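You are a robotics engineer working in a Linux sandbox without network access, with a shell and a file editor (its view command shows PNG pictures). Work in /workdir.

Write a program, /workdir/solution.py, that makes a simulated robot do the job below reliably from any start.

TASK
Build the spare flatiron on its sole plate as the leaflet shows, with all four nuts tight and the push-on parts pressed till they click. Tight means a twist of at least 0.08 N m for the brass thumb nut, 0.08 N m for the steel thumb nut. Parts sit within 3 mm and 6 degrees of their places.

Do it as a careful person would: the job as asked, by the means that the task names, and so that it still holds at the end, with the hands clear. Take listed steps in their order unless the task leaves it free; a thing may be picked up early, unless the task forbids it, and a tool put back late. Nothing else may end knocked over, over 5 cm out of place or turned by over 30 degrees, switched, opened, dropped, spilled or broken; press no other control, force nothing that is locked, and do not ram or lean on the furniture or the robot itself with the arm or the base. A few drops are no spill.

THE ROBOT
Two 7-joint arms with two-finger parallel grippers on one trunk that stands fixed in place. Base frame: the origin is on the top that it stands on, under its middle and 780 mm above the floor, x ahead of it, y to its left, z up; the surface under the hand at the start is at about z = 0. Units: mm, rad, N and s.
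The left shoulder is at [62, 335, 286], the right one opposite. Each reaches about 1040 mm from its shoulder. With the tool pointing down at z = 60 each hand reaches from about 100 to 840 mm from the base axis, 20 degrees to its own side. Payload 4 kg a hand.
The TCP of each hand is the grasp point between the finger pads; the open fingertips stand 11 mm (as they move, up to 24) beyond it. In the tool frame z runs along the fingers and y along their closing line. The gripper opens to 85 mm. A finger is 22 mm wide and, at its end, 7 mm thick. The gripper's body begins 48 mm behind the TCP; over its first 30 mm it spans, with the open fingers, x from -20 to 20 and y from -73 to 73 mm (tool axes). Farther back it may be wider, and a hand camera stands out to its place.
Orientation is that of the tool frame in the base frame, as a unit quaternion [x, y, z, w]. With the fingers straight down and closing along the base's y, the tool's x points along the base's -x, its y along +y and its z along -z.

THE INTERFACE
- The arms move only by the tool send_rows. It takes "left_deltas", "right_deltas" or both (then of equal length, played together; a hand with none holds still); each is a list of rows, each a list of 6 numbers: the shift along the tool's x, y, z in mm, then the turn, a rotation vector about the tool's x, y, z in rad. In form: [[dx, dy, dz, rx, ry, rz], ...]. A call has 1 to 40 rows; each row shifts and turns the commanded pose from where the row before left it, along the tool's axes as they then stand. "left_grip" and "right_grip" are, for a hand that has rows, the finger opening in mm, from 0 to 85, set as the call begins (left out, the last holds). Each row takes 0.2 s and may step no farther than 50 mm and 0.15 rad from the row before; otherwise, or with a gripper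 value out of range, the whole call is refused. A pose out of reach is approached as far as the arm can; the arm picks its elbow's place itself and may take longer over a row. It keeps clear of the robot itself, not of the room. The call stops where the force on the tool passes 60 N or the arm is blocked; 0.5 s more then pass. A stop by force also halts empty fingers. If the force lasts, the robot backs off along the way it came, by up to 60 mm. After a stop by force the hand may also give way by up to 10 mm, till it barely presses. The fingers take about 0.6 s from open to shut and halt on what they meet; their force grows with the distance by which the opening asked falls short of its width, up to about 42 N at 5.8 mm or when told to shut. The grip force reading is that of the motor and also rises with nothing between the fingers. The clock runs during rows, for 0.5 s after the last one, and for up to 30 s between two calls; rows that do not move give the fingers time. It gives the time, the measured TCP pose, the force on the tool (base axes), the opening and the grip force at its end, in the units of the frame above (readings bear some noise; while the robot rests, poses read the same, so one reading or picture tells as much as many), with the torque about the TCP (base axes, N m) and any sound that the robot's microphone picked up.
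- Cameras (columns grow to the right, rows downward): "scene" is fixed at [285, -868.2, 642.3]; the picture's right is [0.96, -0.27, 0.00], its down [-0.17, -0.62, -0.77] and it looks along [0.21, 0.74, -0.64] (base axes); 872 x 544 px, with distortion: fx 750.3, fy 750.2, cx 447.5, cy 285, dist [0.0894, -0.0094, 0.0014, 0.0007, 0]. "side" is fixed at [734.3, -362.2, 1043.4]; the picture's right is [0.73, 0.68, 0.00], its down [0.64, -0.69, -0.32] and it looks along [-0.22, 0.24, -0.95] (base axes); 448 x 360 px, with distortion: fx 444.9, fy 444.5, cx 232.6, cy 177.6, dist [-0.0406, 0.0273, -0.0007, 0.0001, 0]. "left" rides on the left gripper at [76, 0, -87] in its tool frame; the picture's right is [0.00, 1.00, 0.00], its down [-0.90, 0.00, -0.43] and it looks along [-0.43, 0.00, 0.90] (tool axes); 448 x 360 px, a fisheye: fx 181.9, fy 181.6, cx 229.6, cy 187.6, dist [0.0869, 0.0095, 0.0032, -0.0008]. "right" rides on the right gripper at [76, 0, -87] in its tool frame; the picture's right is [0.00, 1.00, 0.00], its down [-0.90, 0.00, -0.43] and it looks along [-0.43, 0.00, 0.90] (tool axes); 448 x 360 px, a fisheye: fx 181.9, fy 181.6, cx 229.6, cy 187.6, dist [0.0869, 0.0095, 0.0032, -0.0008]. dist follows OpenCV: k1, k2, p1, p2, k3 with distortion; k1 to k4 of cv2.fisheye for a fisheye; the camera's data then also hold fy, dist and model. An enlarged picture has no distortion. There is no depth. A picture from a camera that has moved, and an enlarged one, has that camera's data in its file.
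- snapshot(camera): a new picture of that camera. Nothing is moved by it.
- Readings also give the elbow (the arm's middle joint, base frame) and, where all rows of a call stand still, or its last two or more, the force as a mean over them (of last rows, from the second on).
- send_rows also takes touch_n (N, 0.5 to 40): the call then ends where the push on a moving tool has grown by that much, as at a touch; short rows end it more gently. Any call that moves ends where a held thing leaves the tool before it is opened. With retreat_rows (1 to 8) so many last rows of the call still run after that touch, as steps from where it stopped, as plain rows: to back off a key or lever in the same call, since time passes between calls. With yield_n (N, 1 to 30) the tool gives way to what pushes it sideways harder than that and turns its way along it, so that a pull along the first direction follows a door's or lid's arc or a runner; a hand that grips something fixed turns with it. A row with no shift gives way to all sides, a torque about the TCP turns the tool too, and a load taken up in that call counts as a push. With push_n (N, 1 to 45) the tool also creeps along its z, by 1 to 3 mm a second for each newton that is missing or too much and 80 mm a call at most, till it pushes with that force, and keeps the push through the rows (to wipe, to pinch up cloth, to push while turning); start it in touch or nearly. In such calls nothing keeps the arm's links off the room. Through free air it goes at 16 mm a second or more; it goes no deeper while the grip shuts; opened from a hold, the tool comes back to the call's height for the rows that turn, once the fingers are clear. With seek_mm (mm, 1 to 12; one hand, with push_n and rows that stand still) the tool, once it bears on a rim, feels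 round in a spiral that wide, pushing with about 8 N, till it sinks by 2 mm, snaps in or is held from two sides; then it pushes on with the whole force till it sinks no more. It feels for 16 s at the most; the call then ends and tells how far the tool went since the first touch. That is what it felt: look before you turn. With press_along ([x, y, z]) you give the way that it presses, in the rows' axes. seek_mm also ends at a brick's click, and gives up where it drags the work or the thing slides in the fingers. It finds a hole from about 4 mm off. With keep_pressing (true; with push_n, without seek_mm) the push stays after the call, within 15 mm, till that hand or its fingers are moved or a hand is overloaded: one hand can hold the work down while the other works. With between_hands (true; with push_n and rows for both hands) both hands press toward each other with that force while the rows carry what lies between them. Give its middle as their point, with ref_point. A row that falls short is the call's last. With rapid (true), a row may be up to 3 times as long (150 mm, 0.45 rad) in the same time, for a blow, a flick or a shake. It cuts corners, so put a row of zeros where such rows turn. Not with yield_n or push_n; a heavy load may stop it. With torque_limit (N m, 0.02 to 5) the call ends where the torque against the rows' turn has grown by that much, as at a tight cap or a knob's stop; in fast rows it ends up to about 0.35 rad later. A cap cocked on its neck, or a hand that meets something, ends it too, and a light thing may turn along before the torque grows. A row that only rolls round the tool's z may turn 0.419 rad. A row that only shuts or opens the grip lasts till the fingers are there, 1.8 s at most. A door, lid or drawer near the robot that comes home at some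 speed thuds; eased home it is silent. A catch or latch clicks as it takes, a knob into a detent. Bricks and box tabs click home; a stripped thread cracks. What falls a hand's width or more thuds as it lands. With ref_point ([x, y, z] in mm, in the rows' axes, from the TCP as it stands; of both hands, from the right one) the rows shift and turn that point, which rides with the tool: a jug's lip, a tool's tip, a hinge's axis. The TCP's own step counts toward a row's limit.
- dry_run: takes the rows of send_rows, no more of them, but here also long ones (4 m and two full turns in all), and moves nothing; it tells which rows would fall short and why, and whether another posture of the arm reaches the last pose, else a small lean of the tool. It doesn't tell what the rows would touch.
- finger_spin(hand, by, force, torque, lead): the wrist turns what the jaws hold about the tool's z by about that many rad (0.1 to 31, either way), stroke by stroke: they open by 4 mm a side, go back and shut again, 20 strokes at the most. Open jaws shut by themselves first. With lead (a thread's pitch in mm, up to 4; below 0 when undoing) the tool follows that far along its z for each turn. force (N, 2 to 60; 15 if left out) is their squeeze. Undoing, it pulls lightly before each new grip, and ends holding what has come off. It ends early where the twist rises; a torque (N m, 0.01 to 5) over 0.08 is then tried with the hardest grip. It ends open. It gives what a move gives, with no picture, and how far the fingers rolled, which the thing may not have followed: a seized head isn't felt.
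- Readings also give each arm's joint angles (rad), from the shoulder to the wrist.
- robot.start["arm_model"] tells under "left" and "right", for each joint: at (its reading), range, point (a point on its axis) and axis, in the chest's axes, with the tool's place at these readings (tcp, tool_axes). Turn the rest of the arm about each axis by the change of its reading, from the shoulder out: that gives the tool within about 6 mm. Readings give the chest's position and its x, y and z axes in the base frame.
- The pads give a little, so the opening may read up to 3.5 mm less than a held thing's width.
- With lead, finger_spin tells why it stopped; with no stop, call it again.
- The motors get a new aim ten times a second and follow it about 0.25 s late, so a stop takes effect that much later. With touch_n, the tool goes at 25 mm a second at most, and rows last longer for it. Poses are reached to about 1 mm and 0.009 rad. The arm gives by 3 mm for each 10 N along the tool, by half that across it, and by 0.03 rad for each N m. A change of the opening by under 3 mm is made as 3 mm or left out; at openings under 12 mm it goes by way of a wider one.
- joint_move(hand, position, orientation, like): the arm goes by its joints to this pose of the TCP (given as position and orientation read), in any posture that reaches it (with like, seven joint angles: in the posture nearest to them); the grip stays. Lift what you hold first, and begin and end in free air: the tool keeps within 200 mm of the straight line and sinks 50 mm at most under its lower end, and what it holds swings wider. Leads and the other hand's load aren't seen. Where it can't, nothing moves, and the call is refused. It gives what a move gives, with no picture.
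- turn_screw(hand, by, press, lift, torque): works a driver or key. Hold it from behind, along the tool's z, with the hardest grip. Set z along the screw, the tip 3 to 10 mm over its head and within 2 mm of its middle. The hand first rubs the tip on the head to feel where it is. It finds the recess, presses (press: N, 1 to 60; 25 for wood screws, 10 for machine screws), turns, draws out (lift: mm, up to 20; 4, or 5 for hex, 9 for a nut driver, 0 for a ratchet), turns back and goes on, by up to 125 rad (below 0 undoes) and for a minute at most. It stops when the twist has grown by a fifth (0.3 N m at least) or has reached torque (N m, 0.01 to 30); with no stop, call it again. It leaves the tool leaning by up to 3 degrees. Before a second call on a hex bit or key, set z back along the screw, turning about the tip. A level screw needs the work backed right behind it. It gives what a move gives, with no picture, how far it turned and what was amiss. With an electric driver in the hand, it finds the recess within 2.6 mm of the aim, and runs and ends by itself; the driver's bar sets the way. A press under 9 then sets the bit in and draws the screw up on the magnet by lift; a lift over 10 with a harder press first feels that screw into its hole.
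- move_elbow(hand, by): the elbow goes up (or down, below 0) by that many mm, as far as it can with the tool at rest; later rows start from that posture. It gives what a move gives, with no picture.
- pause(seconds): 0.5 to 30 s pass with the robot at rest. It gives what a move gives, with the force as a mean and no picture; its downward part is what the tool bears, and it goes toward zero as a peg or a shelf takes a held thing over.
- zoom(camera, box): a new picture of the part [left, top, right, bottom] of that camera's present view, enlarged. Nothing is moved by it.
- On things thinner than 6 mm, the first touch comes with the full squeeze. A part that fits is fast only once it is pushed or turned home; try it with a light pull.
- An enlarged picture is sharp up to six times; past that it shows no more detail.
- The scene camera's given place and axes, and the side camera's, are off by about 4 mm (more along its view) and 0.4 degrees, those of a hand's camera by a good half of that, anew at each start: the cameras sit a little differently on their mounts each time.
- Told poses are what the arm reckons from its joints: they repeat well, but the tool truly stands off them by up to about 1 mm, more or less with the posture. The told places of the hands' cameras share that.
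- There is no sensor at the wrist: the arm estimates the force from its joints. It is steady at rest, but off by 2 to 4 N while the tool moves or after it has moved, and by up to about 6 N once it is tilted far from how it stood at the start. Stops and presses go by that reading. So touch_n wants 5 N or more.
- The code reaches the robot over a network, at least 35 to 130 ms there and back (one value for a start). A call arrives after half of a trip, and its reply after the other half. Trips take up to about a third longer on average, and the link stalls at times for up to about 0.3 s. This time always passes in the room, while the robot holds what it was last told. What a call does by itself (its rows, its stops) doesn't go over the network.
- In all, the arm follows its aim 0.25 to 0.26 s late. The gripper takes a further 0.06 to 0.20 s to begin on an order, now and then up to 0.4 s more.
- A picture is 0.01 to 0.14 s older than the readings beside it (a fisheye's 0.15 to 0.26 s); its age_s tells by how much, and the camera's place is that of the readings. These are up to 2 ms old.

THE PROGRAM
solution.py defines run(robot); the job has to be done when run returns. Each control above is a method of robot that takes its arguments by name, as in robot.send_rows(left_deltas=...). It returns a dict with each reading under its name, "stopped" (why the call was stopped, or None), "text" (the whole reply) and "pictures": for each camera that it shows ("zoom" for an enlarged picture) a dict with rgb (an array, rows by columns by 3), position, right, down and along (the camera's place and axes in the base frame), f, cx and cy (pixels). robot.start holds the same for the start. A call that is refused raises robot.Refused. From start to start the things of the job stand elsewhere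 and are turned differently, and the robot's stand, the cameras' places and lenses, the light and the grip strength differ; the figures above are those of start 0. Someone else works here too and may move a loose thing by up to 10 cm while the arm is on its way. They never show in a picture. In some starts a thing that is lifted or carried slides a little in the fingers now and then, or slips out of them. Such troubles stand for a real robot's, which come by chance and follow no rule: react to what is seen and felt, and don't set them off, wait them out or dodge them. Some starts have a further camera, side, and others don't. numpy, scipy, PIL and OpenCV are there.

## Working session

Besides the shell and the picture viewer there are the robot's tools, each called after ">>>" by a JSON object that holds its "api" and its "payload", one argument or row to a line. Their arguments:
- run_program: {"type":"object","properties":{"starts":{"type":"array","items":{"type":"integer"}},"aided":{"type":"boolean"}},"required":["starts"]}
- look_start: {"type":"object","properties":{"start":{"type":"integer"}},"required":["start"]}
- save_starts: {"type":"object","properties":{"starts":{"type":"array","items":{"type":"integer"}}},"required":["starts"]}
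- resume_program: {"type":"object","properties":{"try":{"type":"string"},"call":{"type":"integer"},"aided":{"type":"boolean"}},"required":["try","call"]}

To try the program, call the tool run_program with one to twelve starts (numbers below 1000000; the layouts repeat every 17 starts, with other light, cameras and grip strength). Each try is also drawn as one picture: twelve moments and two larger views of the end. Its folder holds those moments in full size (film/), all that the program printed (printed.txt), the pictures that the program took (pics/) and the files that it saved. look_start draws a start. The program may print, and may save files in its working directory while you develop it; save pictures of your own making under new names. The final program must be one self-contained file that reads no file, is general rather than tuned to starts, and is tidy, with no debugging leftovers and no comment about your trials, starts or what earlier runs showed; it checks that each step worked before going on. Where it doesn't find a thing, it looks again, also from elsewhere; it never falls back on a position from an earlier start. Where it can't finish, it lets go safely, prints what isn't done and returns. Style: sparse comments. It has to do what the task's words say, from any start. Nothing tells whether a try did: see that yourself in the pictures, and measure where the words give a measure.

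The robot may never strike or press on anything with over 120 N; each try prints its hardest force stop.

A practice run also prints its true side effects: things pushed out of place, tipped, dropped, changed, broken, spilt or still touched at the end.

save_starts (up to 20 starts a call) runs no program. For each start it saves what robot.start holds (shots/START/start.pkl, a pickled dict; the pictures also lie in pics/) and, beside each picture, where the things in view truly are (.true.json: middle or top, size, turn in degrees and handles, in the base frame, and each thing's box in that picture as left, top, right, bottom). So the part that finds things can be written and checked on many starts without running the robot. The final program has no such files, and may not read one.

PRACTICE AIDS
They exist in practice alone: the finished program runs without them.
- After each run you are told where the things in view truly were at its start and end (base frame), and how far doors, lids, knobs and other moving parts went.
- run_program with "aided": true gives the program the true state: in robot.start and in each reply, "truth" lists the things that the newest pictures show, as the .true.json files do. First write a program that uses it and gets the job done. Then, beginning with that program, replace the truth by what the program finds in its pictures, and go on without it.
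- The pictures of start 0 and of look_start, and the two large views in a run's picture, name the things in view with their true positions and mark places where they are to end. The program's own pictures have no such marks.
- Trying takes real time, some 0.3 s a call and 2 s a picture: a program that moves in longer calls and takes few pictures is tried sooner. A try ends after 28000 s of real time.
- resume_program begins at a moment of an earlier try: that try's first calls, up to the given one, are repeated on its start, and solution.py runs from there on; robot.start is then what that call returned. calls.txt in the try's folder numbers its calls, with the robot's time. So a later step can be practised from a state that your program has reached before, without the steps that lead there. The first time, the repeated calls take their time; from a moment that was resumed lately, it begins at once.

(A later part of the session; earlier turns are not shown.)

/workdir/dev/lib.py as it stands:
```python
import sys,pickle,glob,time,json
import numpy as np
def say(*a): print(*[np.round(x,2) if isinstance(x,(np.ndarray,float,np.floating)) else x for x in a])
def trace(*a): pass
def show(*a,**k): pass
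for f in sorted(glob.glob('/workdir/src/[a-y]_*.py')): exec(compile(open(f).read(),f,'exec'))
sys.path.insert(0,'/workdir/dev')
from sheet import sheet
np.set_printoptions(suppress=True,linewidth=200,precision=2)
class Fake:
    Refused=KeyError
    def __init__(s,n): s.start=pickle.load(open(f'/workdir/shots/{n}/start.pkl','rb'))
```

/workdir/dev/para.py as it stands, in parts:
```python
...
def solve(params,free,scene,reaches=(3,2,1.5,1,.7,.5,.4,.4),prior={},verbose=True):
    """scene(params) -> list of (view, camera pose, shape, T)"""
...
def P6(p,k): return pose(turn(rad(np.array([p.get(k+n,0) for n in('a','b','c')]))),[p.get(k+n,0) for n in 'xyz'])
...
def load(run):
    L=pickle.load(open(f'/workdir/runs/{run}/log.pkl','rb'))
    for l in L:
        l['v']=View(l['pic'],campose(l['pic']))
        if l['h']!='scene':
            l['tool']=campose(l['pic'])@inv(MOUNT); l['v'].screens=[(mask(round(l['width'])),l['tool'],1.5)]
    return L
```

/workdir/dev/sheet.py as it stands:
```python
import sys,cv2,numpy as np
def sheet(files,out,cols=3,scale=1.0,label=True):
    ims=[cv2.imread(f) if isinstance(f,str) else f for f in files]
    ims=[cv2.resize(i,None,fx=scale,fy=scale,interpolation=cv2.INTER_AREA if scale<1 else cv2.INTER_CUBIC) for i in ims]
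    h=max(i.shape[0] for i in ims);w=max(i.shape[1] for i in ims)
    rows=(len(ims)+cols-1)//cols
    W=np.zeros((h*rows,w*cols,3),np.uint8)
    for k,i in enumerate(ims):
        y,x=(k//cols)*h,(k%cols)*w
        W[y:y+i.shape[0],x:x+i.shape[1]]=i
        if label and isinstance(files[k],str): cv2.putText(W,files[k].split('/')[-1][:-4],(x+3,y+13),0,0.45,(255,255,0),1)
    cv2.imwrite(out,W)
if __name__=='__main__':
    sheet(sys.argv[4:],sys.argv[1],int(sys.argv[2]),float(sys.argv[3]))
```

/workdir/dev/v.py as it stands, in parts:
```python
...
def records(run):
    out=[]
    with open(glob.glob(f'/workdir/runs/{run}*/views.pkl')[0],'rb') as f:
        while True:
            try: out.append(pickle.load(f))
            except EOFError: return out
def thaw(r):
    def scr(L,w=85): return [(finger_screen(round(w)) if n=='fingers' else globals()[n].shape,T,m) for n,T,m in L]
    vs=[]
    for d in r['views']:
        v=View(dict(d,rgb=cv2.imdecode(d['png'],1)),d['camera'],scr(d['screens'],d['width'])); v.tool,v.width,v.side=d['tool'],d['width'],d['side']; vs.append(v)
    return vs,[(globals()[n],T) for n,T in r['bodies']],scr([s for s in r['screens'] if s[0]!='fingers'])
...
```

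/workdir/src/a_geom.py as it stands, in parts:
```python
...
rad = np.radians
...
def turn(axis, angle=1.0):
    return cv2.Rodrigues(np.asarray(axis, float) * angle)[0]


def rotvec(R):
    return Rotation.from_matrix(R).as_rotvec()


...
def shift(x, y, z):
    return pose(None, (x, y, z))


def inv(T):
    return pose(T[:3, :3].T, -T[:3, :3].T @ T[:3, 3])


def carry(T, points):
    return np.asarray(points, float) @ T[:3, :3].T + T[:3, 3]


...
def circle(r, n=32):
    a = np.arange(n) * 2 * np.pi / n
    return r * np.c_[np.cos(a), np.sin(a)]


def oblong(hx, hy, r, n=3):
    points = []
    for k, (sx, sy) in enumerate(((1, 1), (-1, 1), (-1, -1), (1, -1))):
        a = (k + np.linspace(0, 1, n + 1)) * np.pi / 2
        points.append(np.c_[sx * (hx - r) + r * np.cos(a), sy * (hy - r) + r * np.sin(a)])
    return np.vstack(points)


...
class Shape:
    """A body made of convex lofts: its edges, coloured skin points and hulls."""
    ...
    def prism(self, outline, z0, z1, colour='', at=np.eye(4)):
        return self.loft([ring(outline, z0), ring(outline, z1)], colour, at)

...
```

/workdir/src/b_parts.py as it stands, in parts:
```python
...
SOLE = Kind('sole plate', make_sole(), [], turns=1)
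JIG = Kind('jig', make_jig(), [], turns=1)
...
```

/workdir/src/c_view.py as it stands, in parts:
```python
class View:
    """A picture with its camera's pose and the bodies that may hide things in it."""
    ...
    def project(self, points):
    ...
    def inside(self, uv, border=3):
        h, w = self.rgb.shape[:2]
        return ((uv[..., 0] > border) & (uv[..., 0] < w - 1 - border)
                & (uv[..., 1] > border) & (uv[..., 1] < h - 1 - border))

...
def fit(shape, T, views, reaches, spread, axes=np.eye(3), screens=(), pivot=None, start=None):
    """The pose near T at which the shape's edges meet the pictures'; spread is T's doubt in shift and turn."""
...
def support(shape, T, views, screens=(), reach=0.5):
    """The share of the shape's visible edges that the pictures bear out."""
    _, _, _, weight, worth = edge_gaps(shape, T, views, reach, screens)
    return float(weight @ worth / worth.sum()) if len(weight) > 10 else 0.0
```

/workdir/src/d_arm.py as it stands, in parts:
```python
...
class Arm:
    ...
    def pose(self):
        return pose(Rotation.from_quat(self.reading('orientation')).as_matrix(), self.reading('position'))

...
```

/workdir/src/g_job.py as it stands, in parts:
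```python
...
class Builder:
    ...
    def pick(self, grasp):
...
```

>>> {"api": "run_program", "payload": {
  "starts": [0,2,4,5,6,7,8,10,11,13,14,15],
  "aided": true
}}

```text
start 0: the program ran to its end; ended at 135 s after 76 calls; force stops 0; side effects: none; picture: runs/018_start0/film.png
truly, at the start (base frame, mm): beige heating element middle [244.0, -152.0, 18.0], turned 45.0 degrees; black pressure plate middle [304.0, -212.0, 20.0], turned 45.0 degrees; white ceramic spacer middle [337.0, -335.0, 13.0], turned 78.0 degrees; blue thermostat middle [603.0, -173.0, 18.0], turned -135.0 degrees; brown terminal block middle [228.0, -281.0, 19.0], turned 79.0 degrees; shiny iron cover middle [618.0, 200.0, 29.0], turned 45.0 degrees; red iron deck middle [677.0, 125.0, 21.0], turned 45.0 degrees; brass thumb nut middle [342.0, -425.0, 7.0], turned -43.0 degrees; brass thumb nut middle [473.0, -131.0, 14.0], turned -100.0 degrees; yellow spindle middle [264.0, -375.0, 6.0], turned 78.0 degrees; green thermal fuse middle [525.0, -243.0, 16.0], turned -163.0 degrees; steel thumb nut middle [392.0, -366.0, 15.0], turned 103.0 degrees; steel thumb nut middle [452.0, -254.0, 15.0], turned 120.0 degrees; black temperature knob middle [408.0, -141.0, 15.0], turned -61.0 degrees; red iron handle middle [749.0, -26.0, 22.0], turned -129.0 degrees; small pilot bulb middle [616.0, 16.0, 15.0], turned -102.0 degrees
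truly, at the end (base frame, mm): beige heating element middle [244.0, -152.0, 18.0], turned 45.0 degrees; black pressure plate middle [304.0, -212.0, 20.0], turned 45.0 degrees; white ceramic spacer middle [337.0, -335.0, 13.0], turned 78.0 degrees; blue thermostat middle [603.0, -173.0, 18.0], turned -135.0 degrees; brown terminal block middle [228.0, -281.0, 19.0], turned 79.0 degrees; shiny iron cover middle [618.0, 200.0, 29.0], turned 45.0 degrees; red iron deck middle [677.0, 125.0, 21.0], turned 45.0 degrees; brass thumb nut middle [342.0, -425.0, 7.0], turned -43.0 degrees; brass thumb nut middle [473.0, -131.0, 14.0], turned -100.0 degrees; yellow spindle middle [264.0, -375.0, 6.0], turned 78.0 degrees; green thermal fuse middle [525.0, -243.0, 16.0], turned -163.0 degrees; steel thumb nut middle [392.0, -366.0, 15.0], turned 103.0 degrees; steel thumb nut middle [452.0, -254.0, 15.0], turned 120.0 degrees; black temperature knob middle [408.0, -141.0, 15.0], turned -61.0 degrees; red iron handle middle [749.0, -26.0, 22.0], turned -129.0 degrees; small pilot bulb middle [616.0, 16.0, 15.0], turned -102.0 degrees

start 2: the program ran to its end; ended at 142 s after 80 calls; force stops 0; side effects: none; picture: runs/018_start2/film.png
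truly, at the start (base frame, mm): beige heating element middle [209.0, -116.0, 18.0], turned 45.0 degrees; black pressure plate middle [269.0, -176.0, 20.0], turned 45.0 degrees; white ceramic spacer middle [407.0, -202.0, 13.0], turned -34.0 degrees; blue thermostat middle [444.0, -114.0, 18.0], turned -177.0 degrees; brown terminal block middle [170.0, -220.0, 19.0], turned -168.0 degrees; shiny iron cover middle [582.0, 236.0, 29.0], turned 45.0 degrees; red iron deck middle [641.0, 161.0, 21.0], turned 45.0 degrees; brass thumb nut middle [344.0, -332.0, 14.0], turned 139.0 degrees; brass thumb nut middle [513.0, -213.0, 7.0], turned 57.0 degrees; yellow spindle middle [333.0, -179.0, 15.0], turned -131.0 degrees; green thermal fuse middle [478.0, -48.0, 16.0], turned 106.0 degrees; steel thumb nut middle [285.0, -268.0, 15.0], turned 113.0 degrees; steel thumb nut middle [454.0, -271.0, 8.0], turned 51.0 degrees; black temperature knob middle [479.0, -161.0, 15.0], turned -60.0 degrees; red iron handle middle [740.0, 100.0, 22.0], turned -151.0 degrees; small pilot bulb middle [582.0, 65.0, 15.0], turned -145.0 degrees
truly, at the end (base frame, mm): beige heating element middle [209.0, -116.0, 18.0], turned 45.0 degrees; black pressure plate middle [269.0, -176.0, 20.0], turned 45.0 degrees; white ceramic spacer middle [407.0, -202.0, 13.0], turned -34.0 degrees; blue thermostat middle [444.0, -114.0, 18.0], turned -177.0 degrees; brown terminal block middle [170.0, -220.0, 19.0], turned -168.0 degrees; shiny iron cover middle [582.0, 236.0, 29.0], turned 45.0 degrees; red iron deck middle [641.0, 161.0, 21.0], turned 45.0 degrees; brass thumb nut middle [344.0, -332.0, 14.0], turned 139.0 degrees; brass thumb nut middle [513.0, -213.0, 7.0], turned 57.0 degrees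; yellow spindle middle [333.0, -179.0, 15.0], turned -131.0 degrees; green thermal fuse middle [478.0, -48.0, 16.0], turned 106.0 degrees; steel thumb nut middle [285.0, -268.0, 15.0], turned 113.0 degrees; steel thumb nut middle [454.0, -271.0, 8.0], turned 51.0 degrees; black temperature knob middle [479.0, -161.0, 15.0], turned -60.0 degrees; red iron handle middle [740.0, 100.0, 22.0], turned -151.0 degrees; small pilot bulb middle [582.0, 65.0, 15.0], turned -145.0 degrees

start 4: the program ran to its end; ended at 118 s after 74 calls; force stops 0; side effects: none; picture: runs/018_start4/film.png
truly, at the start (base frame, mm): beige heating element middle [244.0, -152.0, 18.0], turned 45.0 degrees; black pressure plate middle [304.0, -212.0, 20.0], turned 45.0 degrees; white ceramic spacer middle [320.0, -383.0, 13.0], turned -15.0 degrees; blue thermostat middle [393.0, -324.0, 18.0], turned -110.0 degrees; brown terminal block middle [381.0, -240.0, 19.0], turned -120.0 degrees; shiny iron cover middle [618.0, 200.0, 29.0], turned 45.0 degrees; red iron deck middle [677.0, 125.0, 21.0], turned 45.0 degrees; brass thumb nut middle [406.0, -132.0, 14.0], turned -97.0 degrees; brass thumb nut middle [588.0, -167.0, 14.0], turned -122.0 degrees; yellow spindle middle [349.0, -78.0, 15.0], turned 127.0 degrees; green thermal fuse middle [322.0, -291.0, 16.0], turned -43.0 degrees; steel thumb nut middle [545.0, -179.0, 15.0], turned -107.0 degrees; steel thumb nut middle [344.0, -116.0, 15.0], turned -39.0 degrees; black temperature knob middle [490.0, -294.0, 13.0], turned 8.0 degrees; red iron handle middle [790.0, 40.0, 22.0], turned 8.0 degrees; small pilot bulb middle [553.0, -76.0, 15.0], turned -152.0 degrees
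truly, at the end (base frame, mm): beige heating element middle [244.0, -152.0, 18.0], turned 45.0 degrees; black pressure plate middle [304.0, -212.0, 20.0], turned 45.0 degrees; white ceramic spacer middle [320.0, -383.0, 13.0], turned -15.0 degrees; blue thermostat middle [393.0, -324.0, 18.0], turned -110.0 degrees; brown terminal block middle [381.0, -240.0, 19.0], turned -120.0 degrees; shiny iron cover middle [618.0, 200.0, 29.0], turned 45.0 degrees; red iron deck middle [677.0, 125.0, 21.0], turned 45.0 degrees; brass thumb nut middle [406.0, -132.0, 14.0], turned -97.0 degrees; brass thumb nut middle [588.0, -167.0, 14.0], turned -122.0 degrees; yellow spindle middle [349.0, -78.0, 15.0], turned 127.0 degrees; green thermal fuse middle [322.0, -291.0, 16.0], turned -43.0 degrees; steel thumb nut middle [545.0, -179.0, 15.0], turned -107.0 degrees; steel thumb nut middle [344.0, -116.0, 15.0], turned -39.0 degrees; black temperature knob middle [490.0, -294.0, 13.0], turned 8.0 degrees; red iron handle middle [790.0, 40.0, 22.0], turned 8.0 degrees; small pilot bulb middle [553.0, -76.0, 15.0], turned -152.0 degrees

start 5: the program ran to its end; ended at 117 s after 74 calls; force stops 0; side effects: none; picture: runs/018_start5/film.png
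truly, at the start (base frame, mm): beige heating element middle [244.0, -152.0, 18.0], turned 45.0 degrees; black pressure plate middle [304.0, -212.0, 20.0], turned 45.0 degrees; white ceramic spacer middle [339.0, -380.0, 13.0], turned -122.0 degrees; blue thermostat middle [491.0, -277.0, 18.0], turned -16.0 degrees; brown terminal block middle [207.0, -303.0, 14.0], turned 93.0 degrees; shiny iron cover middle [618.0, 200.0, 29.0], turned 45.0 degrees; red iron deck middle [677.0, 125.0, 21.0], turned 45.0 degrees; brass thumb nut middle [265.0, -309.0, 14.0], turned -26.0 degrees; brass thumb nut middle [391.0, -217.0, 14.0], turned 32.0 degrees; yellow spindle middle [600.0, -194.0, 9.0], turned -2.0 degrees; green thermal fuse middle [375.0, -327.0, 16.0], turned -78.0 degrees; steel thumb nut middle [353.0, -84.0, 15.0], turned 75.0 degrees; steel thumb nut middle [434.0, -286.0, 15.0], turned 38.0 degrees; black temperature knob middle [515.0, -117.0, 15.0], turned -65.0 degrees; red iron handle middle [730.0, -15.0, 22.0], turned 63.0 degrees; small pilot bulb middle [597.0, 33.0, 15.0], turned 155.0 degrees
truly, at the end (base frame, mm): beige heating element middle [244.0, -152.0, 18.0], turned 45.0 degrees; black pressure plate middle [304.0, -212.0, 20.0], turned 45.0 degrees; white ceramic spacer middle [339.0, -380.0, 13.0], turned -122.0 degrees; blue thermostat middle [491.0, -277.0, 18.0], turned -16.0 degrees; brown terminal block middle [207.0, -303.0, 14.0], turned 93.0 degrees; shiny iron cover middle [618.0, 200.0, 29.0], turned 45.0 degrees; red iron deck middle [677.0, 125.0, 21.0], turned 45.0 degrees; brass thumb nut middle [265.0, -309.0, 14.0], turned -26.0 degrees; brass thumb nut middle [391.0, -217.0, 14.0], turned 32.0 degrees; yellow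 spindle middle [600.0, -194.0, 9.0], turned -2.0 degrees; green thermal fuse middle [375.0, -327.0, 16.0], turned -78.0 degrees; steel thumb nut middle [353.0, -84.0, 15.0], turned 75.0 degrees; steel thumb nut middle [434.0, -286.0, 15.0], turned 38.0 degrees; black temperature knob middle [515.0, -117.0, 15.0], turned -65.0 degrees; red iron handle middle [730.0, -15.0, 22.0], turned 63.0 degrees; small pilot bulb middle [597.0, 33.0, 15.0], turned 155.0 degrees

start 6: the program ran to its end; ended at 117 s after 74 calls; force stops 0; side effects: none; picture: runs/018_start6/film.png
truly, at the start (base frame, mm): beige heating element middle [244.0, -152.0, 18.0], turned 45.0 degrees; black pressure plate middle [304.0, -212.0, 20.0], turned 45.0 degrees; white ceramic spacer middle [508.0, -210.0, 13.0], turned 30.0 degrees; blue thermostat middle [194.0, -279.0, 15.0], turned 46.0 degrees; brown terminal block middle [489.0, -141.0, 19.0], turned 1.0 degrees; shiny iron cover middle [618.0, 200.0, 29.0], turned 45.0 degrees; red iron deck middle [677.0, 125.0, 21.0], turned 45.0 degrees; brass thumb nut middle [368.0, -86.0, 14.0], turned -148.0 degrees; brass thumb nut middle [310.0, -362.0, 14.0], turned 86.0 degrees; yellow spindle middle [249.0, -342.0, 6.0], turned -18.0 degrees; green thermal fuse middle [501.0, -299.0, 6.0], turned 47.0 degrees; steel thumb nut middle [518.0, -103.0, 15.0], turned -94.0 degrees; steel thumb nut middle [422.0, -152.0, 15.0], turned 151.0 degrees; black temperature knob middle [551.0, -173.0, 15.0], turned -129.0 degrees; red iron handle middle [701.0, -40.0, 22.0], turned 65.0 degrees; small pilot bulb middle [545.0, -53.0, 15.0], turned -24.0 degrees
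truly, at the end (base frame, mm): beige heating element middle [244.0, -152.0, 18.0], turned 45.0 degrees; black pressure plate middle [304.0, -212.0, 20.0], turned 45.0 degrees; white ceramic spacer middle [508.0, -210.0, 13.0], turned 30.0 degrees; blue thermostat middle [194.0, -279.0, 15.0], turned 46.0 degrees; brown terminal block middle [489.0, -141.0, 19.0], turned 1.0 degrees; shiny iron cover middle [618.0, 200.0, 29.0], turned 45.0 degrees; red iron deck middle [677.0, 125.0, 21.0], turned 45.0 degrees; brass thumb nut middle [368.0, -86.0, 14.0], turned -148.0 degrees; brass thumb nut middle [310.0, -362.0, 14.0], turned 86.0 degrees; yellow spindle middle [249.0, -342.0, 6.0], turned -18.0 degrees; green thermal fuse middle [501.0, -299.0, 6.0], turned 47.0 degrees; steel thumb nut middle [518.0, -103.0, 15.0], turned -94.0 degrees; steel thumb nut middle [422.0, -152.0, 15.0], turned 151.0 degrees; black temperature knob middle [551.0, -173.0, 15.0], turned -129.0 degrees; red iron handle middle [701.0, -40.0, 22.0], turned 65.0 degrees; small pilot bulb middle [545.0, -53.0, 15.0], turned -24.0 degrees

start 7: the program ran to its end; ended at 116 s after 74 calls; force stops 0; side effects: none; picture: runs/018_start7/film.png
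truly, at the start (base frame, mm): beige heating element middle [244.0, -152.0, 18.0], turned 45.0 degrees; black pressure plate middle [304.0, -212.0, 20.0], turned 45.0 degrees; white ceramic spacer middle [549.0, -207.0, 13.0], turned -90.0 degrees; blue thermostat middle [427.0, -321.0, 18.0], turned 51.0 degrees; brown terminal block middle [325.0, -423.0, 8.0], turned 53.0 degrees; shiny iron cover middle [618.0, 200.0, 29.0], turned 45.0 degrees; red iron deck middle [677.0, 125.0, 21.0], turned 45.0 degrees; brass thumb nut middle [500.0, -204.0, 14.0], turned -82.0 degrees; brass thumb nut middle [337.0, -351.0, 14.0], turned 114.0 degrees; yellow spindle middle [400.0, -366.0, 15.0], turned -95.0 degrees; green thermal fuse middle [610.0, -183.0, 6.0], turned 45.0 degrees; steel thumb nut middle [432.0, -162.0, 15.0], turned -84.0 degrees; steel thumb nut middle [531.0, -258.0, 8.0], turned -134.0 degrees; black temperature knob middle [527.0, -89.0, 15.0], turned -162.0 degrees; red iron handle middle [743.0, 5.0, 22.0], turned 71.0 degrees; small pilot bulb middle [578.0, 67.0, 15.0], turned 144.0 degrees
truly, at the end (base frame, mm): beige heating element middle [244.0, -152.0, 18.0], turned 45.0 degrees; black pressure plate middle [304.0, -212.0, 20.0], turned 45.0 degrees; white ceramic spacer middle [549.0, -207.0, 13.0], turned -90.0 degrees; blue thermostat middle [427.0, -321.0, 18.0], turned 51.0 degrees; brown terminal block middle [325.0, -423.0, 8.0], turned 53.0 degrees; shiny iron cover middle [618.0, 200.0, 29.0], turned 45.0 degrees; red iron deck middle [677.0, 125.0, 21.0], turned 45.0 degrees; brass thumb nut middle [500.0, -204.0, 14.0], turned -82.0 degrees; brass thumb nut middle [337.0, -351.0, 14.0], turned 114.0 degrees; yellow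 spindle middle [400.0, -366.0, 15.0], turned -95.0 degrees; green thermal fuse middle [610.0, -183.0, 6.0], turned 45.0 degrees; steel thumb nut middle [432.0, -162.0, 15.0], turned -84.0 degrees; steel thumb nut middle [531.0, -258.0, 8.0], turned -134.0 degrees; black temperature knob middle [527.0, -89.0, 15.0], turned -162.0 degrees; red iron handle middle [743.0, 5.0, 22.0], turned 71.0 degrees; small pilot bulb middle [578.0, 67.0, 15.0], turned 144.0 degrees

start 8: the program ran to its end; ended at 143 s after 80 calls; force stops 0; side effects: none; picture: runs/018_start8/film.png
truly, at the start (base frame, mm): beige heating element middle [209.0, -116.0, 18.0], turned 45.0 degrees; black pressure plate middle [269.0, -176.0, 20.0], turned 45.0 degrees; white ceramic spacer middle [153.0, -206.0, 13.0], turned -116.0 degrees; blue thermostat middle [298.0, -366.0, 18.0], turned 171.0 degrees; brown terminal block middle [504.0, -200.0, 19.0], turned -38.0 degrees; shiny iron cover middle [582.0, 236.0, 29.0], turned 45.0 degrees; red iron deck middle [641.0, 161.0, 21.0], turned 45.0 degrees; brass thumb nut middle [197.0, -293.0, 5.0], turned 7.0 degrees; brass thumb nut middle [378.0, -169.0, 14.0], turned -38.0 degrees; yellow spindle middle [251.0, -307.0, 15.0], turned -161.0 degrees; green thermal fuse middle [187.0, -232.0, 16.0], turned 103.0 degrees; steel thumb nut middle [445.0, -238.0, 15.0], turned 62.0 degrees; steel thumb nut middle [371.0, -335.0, 15.0], turned 80.0 degrees; black temperature knob middle [574.0, -126.0, 15.0], turned -135.0 degrees; red iron handle middle [753.0, 112.0, 22.0], turned -95.0 degrees; small pilot bulb middle [685.0, -15.0, 15.0], turned -172.0 degrees
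truly, at the end (base frame, mm): beige heating element middle [209.0, -116.0, 18.0], turned 45.0 degrees; black pressure plate middle [269.0, -176.0, 20.0], turned 45.0 degrees; white ceramic spacer middle [153.0, -206.0, 13.0], turned -116.0 degrees; blue thermostat middle [298.0, -366.0, 18.0], turned 171.0 degrees; brown terminal block middle [504.0, -200.0, 19.0], turned -38.0 degrees; shiny iron cover middle [582.0, 236.0, 29.0], turned 45.0 degrees; red iron deck middle [641.0, 161.0, 21.0], turned 45.0 degrees; brass thumb nut middle [197.0, -293.0, 5.0], turned 7.0 degrees; brass thumb nut middle [378.0, -169.0, 14.0], turned -38.0 degrees; yellow spindle middle [251.0, -307.0, 15.0], turned -161.0 degrees; green thermal fuse middle [187.0, -232.0, 16.0], turned 103.0 degrees; steel thumb nut middle [445.0, -238.0, 15.0], turned 62.0 degrees; steel thumb nut middle [371.0, -335.0, 15.0], turned 80.0 degrees; black temperature knob middle [574.0, -126.0, 15.0], turned -135.0 degrees; red iron handle middle [753.0, 112.0, 22.0], turned -95.0 degrees; small pilot bulb middle [685.0, -15.0, 15.0], turned -172.0 degrees

start 10: the program ran to its end; ended at 120 s after 74 calls; force stops 0; side effects: none; picture: runs/018_start10/film.png
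truly, at the start (base frame, mm): beige heating element middle [244.0, -152.0, 18.0], turned 45.0 degrees; black pressure plate middle [304.0, -212.0, 20.0], turned 45.0 degrees; white ceramic spacer middle [487.0, -312.0, 4.0], turned 171.0 degrees; blue thermostat middle [420.0, -319.0, 18.0], turned 48.0 degrees; brown terminal block middle [351.0, -407.0, 19.0], turned -85.0 degrees; shiny iron cover middle [618.0, 200.0, 29.0], turned 45.0 degrees; red iron deck middle [677.0, 125.0, 21.0], turned 45.0 degrees; brass thumb nut middle [473.0, -275.0, 14.0], turned 52.0 degrees; brass thumb nut middle [416.0, -158.0, 14.0], turned -134.0 degrees; yellow spindle middle [302.0, -388.0, 9.0], turned -122.0 degrees; green thermal fuse middle [468.0, -178.0, 16.0], turned -116.0 degrees; steel thumb nut middle [571.0, -136.0, 15.0], turned 135.0 degrees; steel thumb nut middle [550.0, -251.0, 6.0], turned 20.0 degrees; black temperature knob middle [372.0, -123.0, 15.0], turned -58.0 degrees; red iron handle middle [742.0, 71.0, 47.0], turned 45.0 degrees; small pilot bulb middle [642.0, -130.0, 15.0], turned -172.0 degrees
truly, at the end (base frame, mm): beige heating element middle [244.0, -152.0, 18.0], turned 45.0 degrees; black pressure plate middle [304.0, -212.0, 20.0], turned 45.0 degrees; white ceramic spacer middle [487.0, -312.0, 4.0], turned 171.0 degrees; blue thermostat middle [420.0, -319.0, 18.0], turned 48.0 degrees; brown terminal block middle [351.0, -407.0, 19.0], turned -85.0 degrees; shiny iron cover middle [618.0, 200.0, 29.0], turned 45.0 degrees; red iron deck middle [677.0, 125.0, 21.0], turned 45.0 degrees; brass thumb nut middle [473.0, -275.0, 14.0], turned 52.0 degrees; brass thumb nut middle [416.0, -158.0, 14.0], turned -134.0 degrees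; yellow spindle middle [302.0, -388.0, 9.0], turned -122.0 degrees; green thermal fuse middle [468.0, -178.0, 16.0], turned -116.0 degrees; steel thumb nut middle [571.0, -136.0, 15.0], turned 135.0 degrees; steel thumb nut middle [550.0, -251.0, 6.0], turned 20.0 degrees; black temperature knob middle [372.0, -123.0, 15.0], turned -58.0 degrees; red iron handle middle [742.0, 71.0, 47.0], turned 45.0 degrees; small pilot bulb middle [642.0, -130.0, 15.0], turned -172.0 degrees

start 11: the program ran to its end; ended at 123 s after 75 calls; force stops 0; side effects: none; picture: runs/018_start11/film.png
truly, at the start (base frame, mm): beige heating element middle [244.0, -152.0, 18.0], turned 45.0 degrees; black pressure plate middle [304.0, -212.0, 20.0], turned 45.0 degrees; white ceramic spacer middle [361.0, -109.0, 13.0], turned -14.0 degrees; blue thermostat middle [303.0, -356.0, 18.0], turned -101.0 degrees; brown terminal block middle [196.0, -262.0, 19.0], turned -121.0 degrees; shiny iron cover middle [618.0, 200.0, 29.0], turned 45.0 degrees; red iron deck middle [677.0, 125.0, 21.0], turned 45.0 degrees; brass thumb nut middle [374.0, -141.0, 14.0], turned 51.0 degrees; brass thumb nut middle [502.0, -116.0, 14.0], turned -85.0 degrees; yellow spindle middle [412.0, -266.0, 15.0], turned 2.0 degrees; green thermal fuse middle [472.0, -130.0, 16.0], turned -54.0 degrees; steel thumb nut middle [325.0, -314.0, 15.0], turned 72.0 degrees; steel thumb nut middle [515.0, -161.0, 15.0], turned -35.0 degrees; black temperature knob middle [330.0, -414.0, 12.0], turned 86.0 degrees; red iron handle middle [767.0, 20.0, 22.0], turned 47.0 degrees; small pilot bulb middle [702.0, -66.0, 15.0], turned 161.0 degrees
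truly, at the end (base frame, mm): beige heating element middle [244.0, -152.0, 18.0], turned 45.0 degrees; black pressure plate middle [304.0, -212.0, 20.0], turned 45.0 degrees; white ceramic spacer middle [361.0, -109.0, 13.0], turned -14.0 degrees; blue thermostat middle [303.0, -356.0, 18.0], turned -101.0 degrees; brown terminal block middle [196.0, -262.0, 19.0], turned -121.0 degrees; shiny iron cover middle [618.0, 200.0, 29.0], turned 45.0 degrees; red iron deck middle [677.0, 125.0, 21.0], turned 45.0 degrees; brass thumb nut middle [374.0, -141.0, 14.0], turned 51.0 degrees; brass thumb nut middle [502.0, -116.0, 14.0], turned -85.0 degrees; yellow spindle middle [412.0, -266.0, 15.0], turned 2.0 degrees; green thermal fuse middle [472.0, -130.0, 16.0], turned -54.0 degrees; steel thumb nut middle [325.0, -314.0, 15.0], turned 72.0 degrees; steel thumb nut middle [515.0, -161.0, 15.0], turned -35.0 degrees; black temperature knob middle [330.0, -414.0, 12.0], turned 86.0 degrees; red iron handle middle [767.0, 20.0, 22.0], turned 47.0 degrees; small pilot bulb middle [702.0, -66.0, 15.0], turned 161.0 degrees

start 13: the program ran to its end; ended at 118 s after 74 calls; force stops 0; side effects: none; picture: runs/018_start13/film.png
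truly, at the start (base frame, mm): beige heating element middle [244.0, -152.0, 18.0], turned 45.0 degrees; black pressure plate middle [304.0, -212.0, 20.0], turned 45.0 degrees; white ceramic spacer middle [529.0, -113.0, 13.0], turned -93.0 degrees; blue thermostat middle [476.0, -157.0, 18.0], turned -55.0 degrees; brown terminal block middle [417.0, -345.0, 19.0], turned -178.0 degrees; shiny iron cover middle [618.0, 200.0, 29.0], turned 45.0 degrees; red iron deck middle [677.0, 125.0, 21.0], turned 45.0 degrees; brass thumb nut middle [324.0, -416.0, 5.0], turned -133.0 degrees; brass thumb nut middle [554.0, -214.0, 14.0], turned 7.0 degrees; yellow spindle middle [355.0, -97.0, 15.0], turned 177.0 degrees; green thermal fuse middle [324.0, -328.0, 16.0], turned 156.0 degrees; steel thumb nut middle [434.0, -177.0, 15.0], turned -60.0 degrees; steel thumb nut middle [385.0, -417.0, 8.0], turned -133.0 degrees; black temperature knob middle [397.0, -132.0, 15.0], turned -59.0 degrees; red iron handle middle [718.0, 47.0, 22.0], turned 54.0 degrees; small pilot bulb middle [815.0, 39.0, 15.0], turned 62.0 degrees
truly, at the end (base frame, mm): beige heating element middle [244.0, -152.0, 18.0], turned 45.0 degrees; black pressure plate middle [304.0, -212.0, 20.0], turned 45.0 degrees; white ceramic spacer middle [529.0, -113.0, 13.0], turned -93.0 degrees; blue thermostat middle [476.0, -157.0, 18.0], turned -55.0 degrees; brown terminal block middle [417.0, -345.0, 19.0], turned -178.0 degrees; shiny iron cover middle [618.0, 200.0, 29.0], turned 45.0 degrees; red iron deck middle [677.0, 125.0, 21.0], turned 45.0 degrees; brass thumb nut middle [324.0, -416.0, 5.0], turned -133.0 degrees; brass thumb nut middle [554.0, -214.0, 14.0], turned 7.0 degrees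; yellow spindle middle [355.0, -97.0, 15.0], turned 177.0 degrees; green thermal fuse middle [324.0, -328.0, 16.0], turned 156.0 degrees; steel thumb nut middle [434.0, -177.0, 15.0], turned -60.0 degrees; steel thumb nut middle [385.0, -417.0, 8.0], turned -133.0 degrees; black temperature knob middle [397.0, -132.0, 15.0], turned -59.0 degrees; red iron handle middle [718.0, 47.0, 22.0], turned 54.0 degrees; small pilot bulb middle [815.0, 39.0, 15.0], turned 62.0 degrees

start 14: the program ran to its end; ended at 134 s after 75 calls; force stops 0; side effects: none; picture: runs/018_start14/film.png
truly, at the start (base frame, mm): beige heating element middle [244.0, -152.0, 18.0], turned 45.0 degrees; black pressure plate middle [304.0, -212.0, 20.0], turned 45.0 degrees; white ceramic spacer middle [225.0, -289.0, 13.0], turned -121.0 degrees; blue thermostat middle [267.0, -318.0, 18.0], turned 133.0 degrees; brown terminal block middle [494.0, -132.0, 19.0], turned -48.0 degrees; shiny iron cover middle [618.0, 200.0, 29.0], turned 45.0 degrees; red iron deck middle [677.0, 125.0, 21.0], turned 45.0 degrees; brass thumb nut middle [302.0, -383.0, 7.0], turned 132.0 degrees; brass thumb nut middle [535.0, -270.0, 5.0], turned 108.0 degrees; yellow spindle middle [367.0, -118.0, 15.0], turned -168.0 degrees; green thermal fuse middle [583.0, -220.0, 7.0], turned -22.0 degrees; steel thumb nut middle [444.0, -317.0, 15.0], turned 39.0 degrees; steel thumb nut middle [760.0, -39.0, 6.0], turned 111.0 degrees; black temperature knob middle [421.0, -199.0, 15.0], turned 2.0 degrees; red iron handle middle [742.0, 71.0, 47.0], turned 45.0 degrees; small pilot bulb middle [555.0, -99.0, 15.0], turned 4.0 degrees
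truly, at the end (base frame, mm): beige heating element middle [244.0, -152.0, 18.0], turned 45.0 degrees; black pressure plate middle [304.0, -212.0, 20.0], turned 45.0 degrees; white ceramic spacer middle [225.0, -289.0, 13.0], turned -121.0 degrees; blue thermostat middle [267.0, -318.0, 18.0], turned 133.0 degrees; brown terminal block middle [494.0, -132.0, 19.0], turned -48.0 degrees; shiny iron cover middle [618.0, 200.0, 29.0], turned 45.0 degrees; red iron deck middle [677.0, 125.0, 21.0], turned 45.0 degrees; brass thumb nut middle [302.0, -383.0, 7.0], turned 132.0 degrees; brass thumb nut middle [535.0, -270.0, 5.0], turned 108.0 degrees; yellow spindle middle [367.0, -118.0, 15.0], turned -168.0 degrees; green thermal fuse middle [583.0, -220.0, 7.0], turned -22.0 degrees; steel thumb nut middle [444.0, -317.0, 15.0], turned 39.0 degrees; steel thumb nut middle [760.0, -39.0, 6.0], turned 111.0 degrees; black temperature knob middle [421.0, -199.0, 15.0], turned 2.0 degrees; red iron handle middle [742.0, 71.0, 47.0], turned 45.0 degrees; small pilot bulb middle [555.0, -99.0, 15.0], turned 4.0 degrees

start 15: the program ran to its end; ended at 119 s after 74 calls; force stops 0; side effects: none; picture: runs/018_start15/film.png
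truly, at the start (base frame, mm): beige heating element middle [244.0, -152.0, 18.0], turned 45.0 degrees; black pressure plate middle [304.0, -212.0, 20.0], turned 45.0 degrees; white ceramic spacer middle [392.0, -308.0, 13.0], turned 112.0 degrees; blue thermostat middle [285.0, -370.0, 14.0], turned 124.0 degrees; brown terminal block middle [354.0, -279.0, 19.0], turned 114.0 degrees; shiny iron cover middle [618.0, 200.0, 29.0], turned 45.0 degrees; red iron deck middle [677.0, 125.0, 21.0], turned 45.0 degrees; brass thumb nut middle [528.0, -236.0, 14.0], turned -91.0 degrees; brass thumb nut middle [378.0, -136.0, 14.0], turned -92.0 degrees; yellow spindle middle [217.0, -280.0, 15.0], turned -11.0 degrees; green thermal fuse middle [475.0, -330.0, 7.0], turned 77.0 degrees; steel thumb nut middle [600.0, -198.0, 8.0], turned -144.0 degrees; steel thumb nut middle [392.0, -378.0, 15.0], turned 32.0 degrees; black temperature knob middle [547.0, -112.0, 15.0], turned 63.0 degrees; red iron handle middle [742.0, 71.0, 47.0], turned 45.0 degrees; small pilot bulb middle [590.0, -33.0, 15.0], turned 26.0 degrees
truly, at the end (base frame, mm): beige heating element middle [244.0, -152.0, 18.0], turned 45.0 degrees; black pressure plate middle [304.0, -212.0, 20.0], turned 45.0 degrees; white ceramic spacer middle [392.0, -308.0, 13.0], turned 112.0 degrees; blue thermostat middle [285.0, -370.0, 14.0], turned 124.0 degrees; brown terminal block middle [354.0, -279.0, 19.0], turned 114.0 degrees; shiny iron cover middle [618.0, 200.0, 29.0], turned 45.0 degrees; red iron deck middle [677.0, 125.0, 21.0], turned 45.0 degrees; brass thumb nut middle [528.0, -236.0, 14.0], turned -91.0 degrees; brass thumb nut middle [378.0, -136.0, 14.0], turned -92.0 degrees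; yellow spindle middle [217.0, -280.0, 15.0], turned -11.0 degrees; green thermal fuse middle [475.0, -330.0, 7.0], turned 77.0 degrees; steel thumb nut middle [600.0, -198.0, 8.0], turned -144.0 degrees; steel thumb nut middle [392.0, -378.0, 15.0], turned 32.0 degrees; black temperature knob middle [547.0, -112.0, 15.0], turned 63.0 degrees; red iron handle middle [742.0, 71.0, 47.0], turned 45.0 degrees; small pilot bulb middle [590.0, -33.0, 15.0], turned 26.0 degrees
```

```bash
cd /workdir
grep -v "views #" runs/018_start2/log.txt | cut -c1-200; python3 dev/v.py 018_start6 6 0.6 tile
```

```text
[9 6s] calibration right [-1.17  0.29  2.47] [0.06 0.04 0.12] 0.92
[18 12s] calibration left [ 1.15  0.67 -1.07] [-0.21 -0.07  0.12] 0.91
[28 43s] -330 70 right [array([ 100.25, -112.43,  286.02]), array([-47.73,  84.37, 308.77])] 31.4
[35 63s] -330 -110 right [array([-46.65, 143.91, 286.48]), array([ 48.81, -82.34, 309.36])] 19.7
[42 82s] -110 -110 right [array([   7.61, -122.12,  299.96]), array([-54.85, 109.68, 299.52])] 19.4
[49 91s] -110 70 right [array([ 96.28, -85.77, 296.83]), array([-101.95,   67.99,  299.99])] 8.2
[57 109s] 110 70 right [array([-142.97,   46.82,  286.9 ]), array([ 83.75, -49.21, 309.96])] 18.6
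[65 122s] 110 -110 right [array([-49.06,  82.91, 309.33]), array([  46.53, -144.05,  286.46])] 12.4
[72 130s] 330 -110 right [array([ -38.62, -122.94,  296.11]), array([-143.7 ,   46.67,  286.36])] 8.3
[80 142s] 330 70 right [array([  27.52, -126.32,  296.85]), array([-143.48,   46.69,  286.5 ])] 11.8
16
```

View /workdir/pics/s.png

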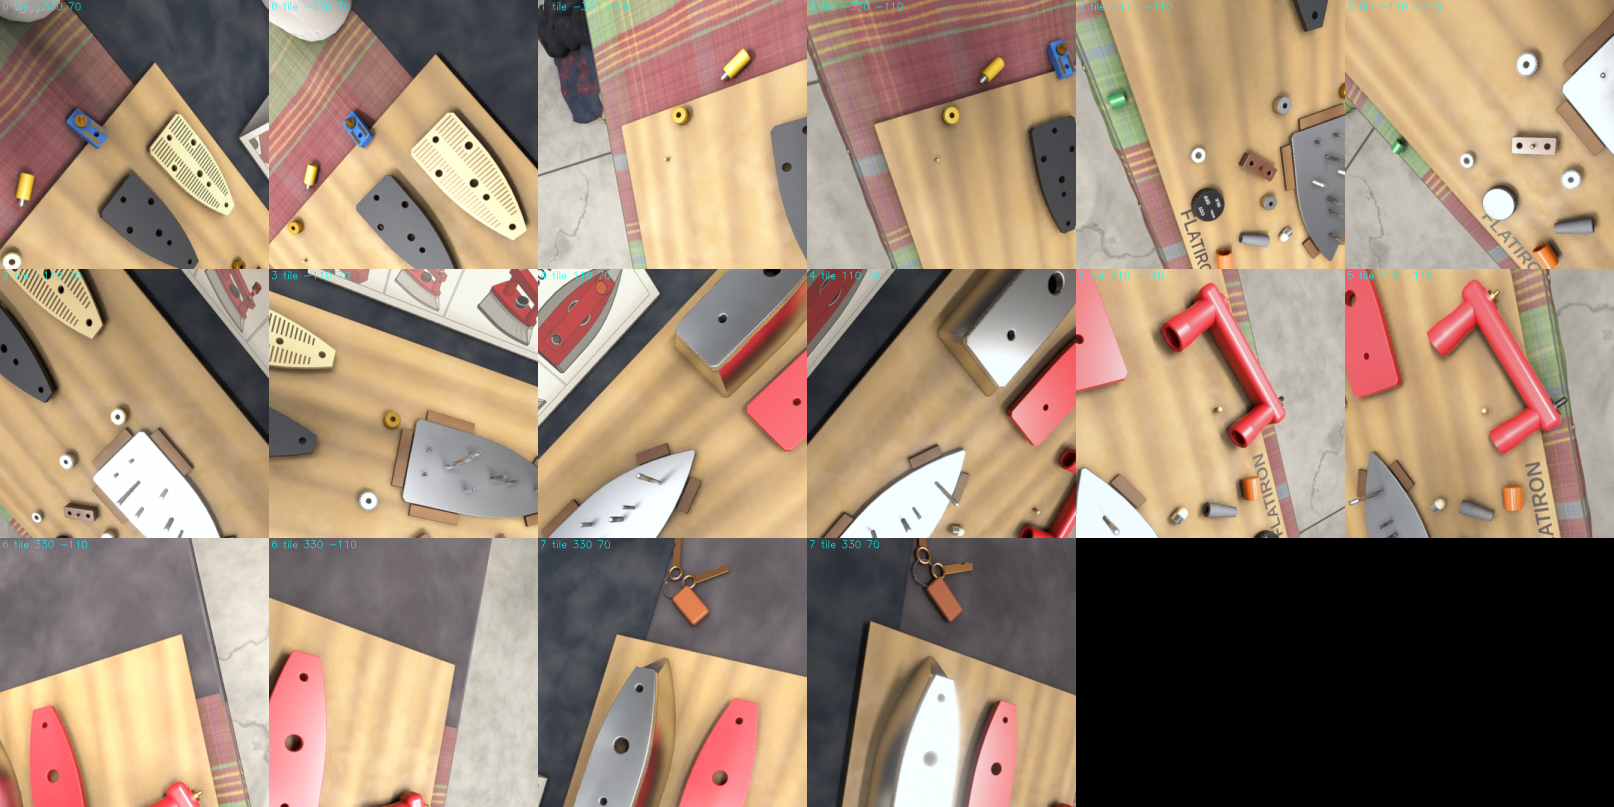

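```bash
cd /workdir && cat > dev/m_board.py <<'E'
exec(open('/workdir/dev/v.py').read())
exec(open('/workdir/dev/para.py').read().split('def solve')[1].join(['def solve','']).split('from functools')[0])
for n in (0,2,6,10,13):
    R=records(f'018_start{n}/..//018_start{n}'); V=[v for r in R for v in thaw(r)[0]]
    truth,B0=pickle.load(open(f'/workdir/runs/018_start{n}/truth.pkl','rb'))
    I0=B0@shift(0,27.5,7)
    cams=[v.camera for v in V]
    @lru_cache(None)
    def board(hx,hy):
        s=Shape(4).prism(oblong(hx,hy,.01,1),-9,0); s.edges=s.edges[s.edges[:,2]>-.1]; return s
    def sc(p): return [(v,C,board(p['hx'],p['hy']),B0@P6(p,'')) for v,C in zip(V,cams)]
    p=solve(dict(hx=375.2,hy=162.5,x=0,y=0,z=0,c=0),['hx','hy','x','y','c'],sc,(12,9,6,4,3,2,1.5,1.2),dict(hx=50,hy=50,x=50,y=50),verbose=False)
    p=solve(p,['hx','hy','x','y','z','c'],sc,(1.5,1.2,1,1))
    B=B0@P6(p,'')
    for k in (SOLE,JIG):
        T=fit(k.shape,I0,V,(4,3,2,1.5,1,1),[3,3,2,1e-4,1e-4,.02]); d=inv(B)@T
        print('  ',k.name,d[:3,3],np.degrees(rotvec(d[:3,:3]))[2].round(2),support(k.shape,T,V))
    for nm in ('element','plate','cover','deck'):
        t=[v for k,v in truth.items() if k.endswith(nm)][0][0]; print('  ',nm,carry(inv(B),t[1]),end='')
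    print()
E
python3 dev/m_board.py
```

```text
hx=369.51(0.02) hy=159.95(0.02) x=-0.01(0.02) y=-7.15(0.01) z=-0.43(0.04) c=0.05(0.00) | rms 0.296 support 0.74
   sole plate [-0.36 34.82  7.37] 0.05 0.7302003390589643
   jig [ 0.12 35.05  7.64] 0.16 0.6800429805939757
   element [-254.45  109.84    9.43]   plate [-254.53   24.98   11.43]   cover [258.9   93.81  20.43]   deck [247.49  -0.93  12.43]
hx=369.45(0.02) hy=159.84(0.02) x=-1.05(0.02) y=-8.52(0.01) z=0.20(0.04) c=-0.05(0.00) | rms 0.283 support 0.81
   sole plate [ 0.09 34.75  6.98] 0.09 0.7201555297633923
   jig [ 0.33 34.7   7.17] 0.07 0.6707435122870925
   element [-253.61  110.74    8.8 ]   plate [-253.54   25.88   10.8 ]   cover [259.05  96.36  19.8 ]   deck [247.83   1.6   11.8 ]
hx=370.31(0.02) hy=160.21(0.02) x=-0.24(0.02) y=-8.00(0.01) z=-0.09(0.03) c=-0.06(0.00) | rms 0.184 support 0.88
   sole plate [ 0.56 35.    7.13] -0.22 0.6810912762530481
   jig [ 0.39 35.05  7.34] 0.11 0.67651069157128
   element [-254.44  110.18    9.09]   plate [-254.35   25.33   11.09]   cover [258.94  95.19  20.09]   deck [247.73   0.42  12.09]
hx=369.99(0.02) hy=160.11(0.02) x=0.88(0.02) y=-7.62(0.01) z=-0.37(0.03) c=0.06(0.00) | rms 0.203 support 0.89
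   sole plate [-0.17 34.96  7.16] 0.07 0.7804257991153142
   jig [ 0.13 35.12  7.4 ] 0.15 0.7177814412829975
   element [-255.32  110.36    9.37]   plate [-255.42   25.5    11.37]   cover [258.02  94.24  20.37]   deck [246.6   -0.5   12.37]
hx=370.75(0.02) hy=160.32(0.02) x=0.84(0.02) y=-8.50(0.01) z=-1.11(0.03) c=-0.02(0.00) | rms 0.228 support 0.87
   sole plate [-0.07 34.99  7.21] 0.02 0.7642468088423462
   jig [ 0.3  35.15  7.63] 0.05 0.7046519085754355
   element [-255.43  110.87   10.11]   plate [-255.4    26.02   12.11]   cover [257.93  95.48  21.11]   deck [246.65   0.73  13.11]
```

```bash
cd /workdir && cat > /tmp/b2.py <<'E'
exec(open('/workdir/dev/v.py').read())
s=Fake(0).start; p=s['pictures']['scene']
im=cv2.imread('/workdir/runs/017_start0/film/11_1311s.png'); print(im.shape)
B=pose(turn(Z,rad(45)),(477,-25,16))@shift(0,-35,-7)
def grid(z,res,xr=(-390,390),yr=(-180,180)):
    xs=np.arange(*xr,res); ys=np.arange(yr[1],yr[0],-res)
    return carry(B,np.stack([*np.meshgrid(xs,ys),np.full((len(ys),len(xs)),z)],-1))
k=im.shape[1]/872
v=View(dict(p,rgb=cv2.resize(im,(872,544),interpolation=cv2.INTER_CUBIC)),pose(np.array([p[k] for k in ('right','down','along')]).T,p['position']))
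def ticks(o):
    for x in range(-350,351,50):
        for y in range(-150,151,50): cv2.circle(o,(int((x+390)/.5),int((180-y)/.5)),2,(255,255,0),-1)
    return o
a=ticks(v.pick(v.rgb,v.project(grid(5,.5))))
V=[v for r in records('018_start0') for v in thaw(r)[0]]
G=grid(0,.5); tot=0;cnt=0
for v in V:
    uv=v.project(G); ok=v.inside(uv)[...,None]; tot=tot+v.pick(v.rgb,uv)[...,::-1].astype('f4')*ok; cnt=cnt+ok
cv2.imwrite('/workdir/pics/s.png',np.vstack([a,ticks((tot/np.maximum(cnt,1)).astype('u1'))]))
E
python3 /tmp/b2.py
```

```text
(400, 640, 3)
```

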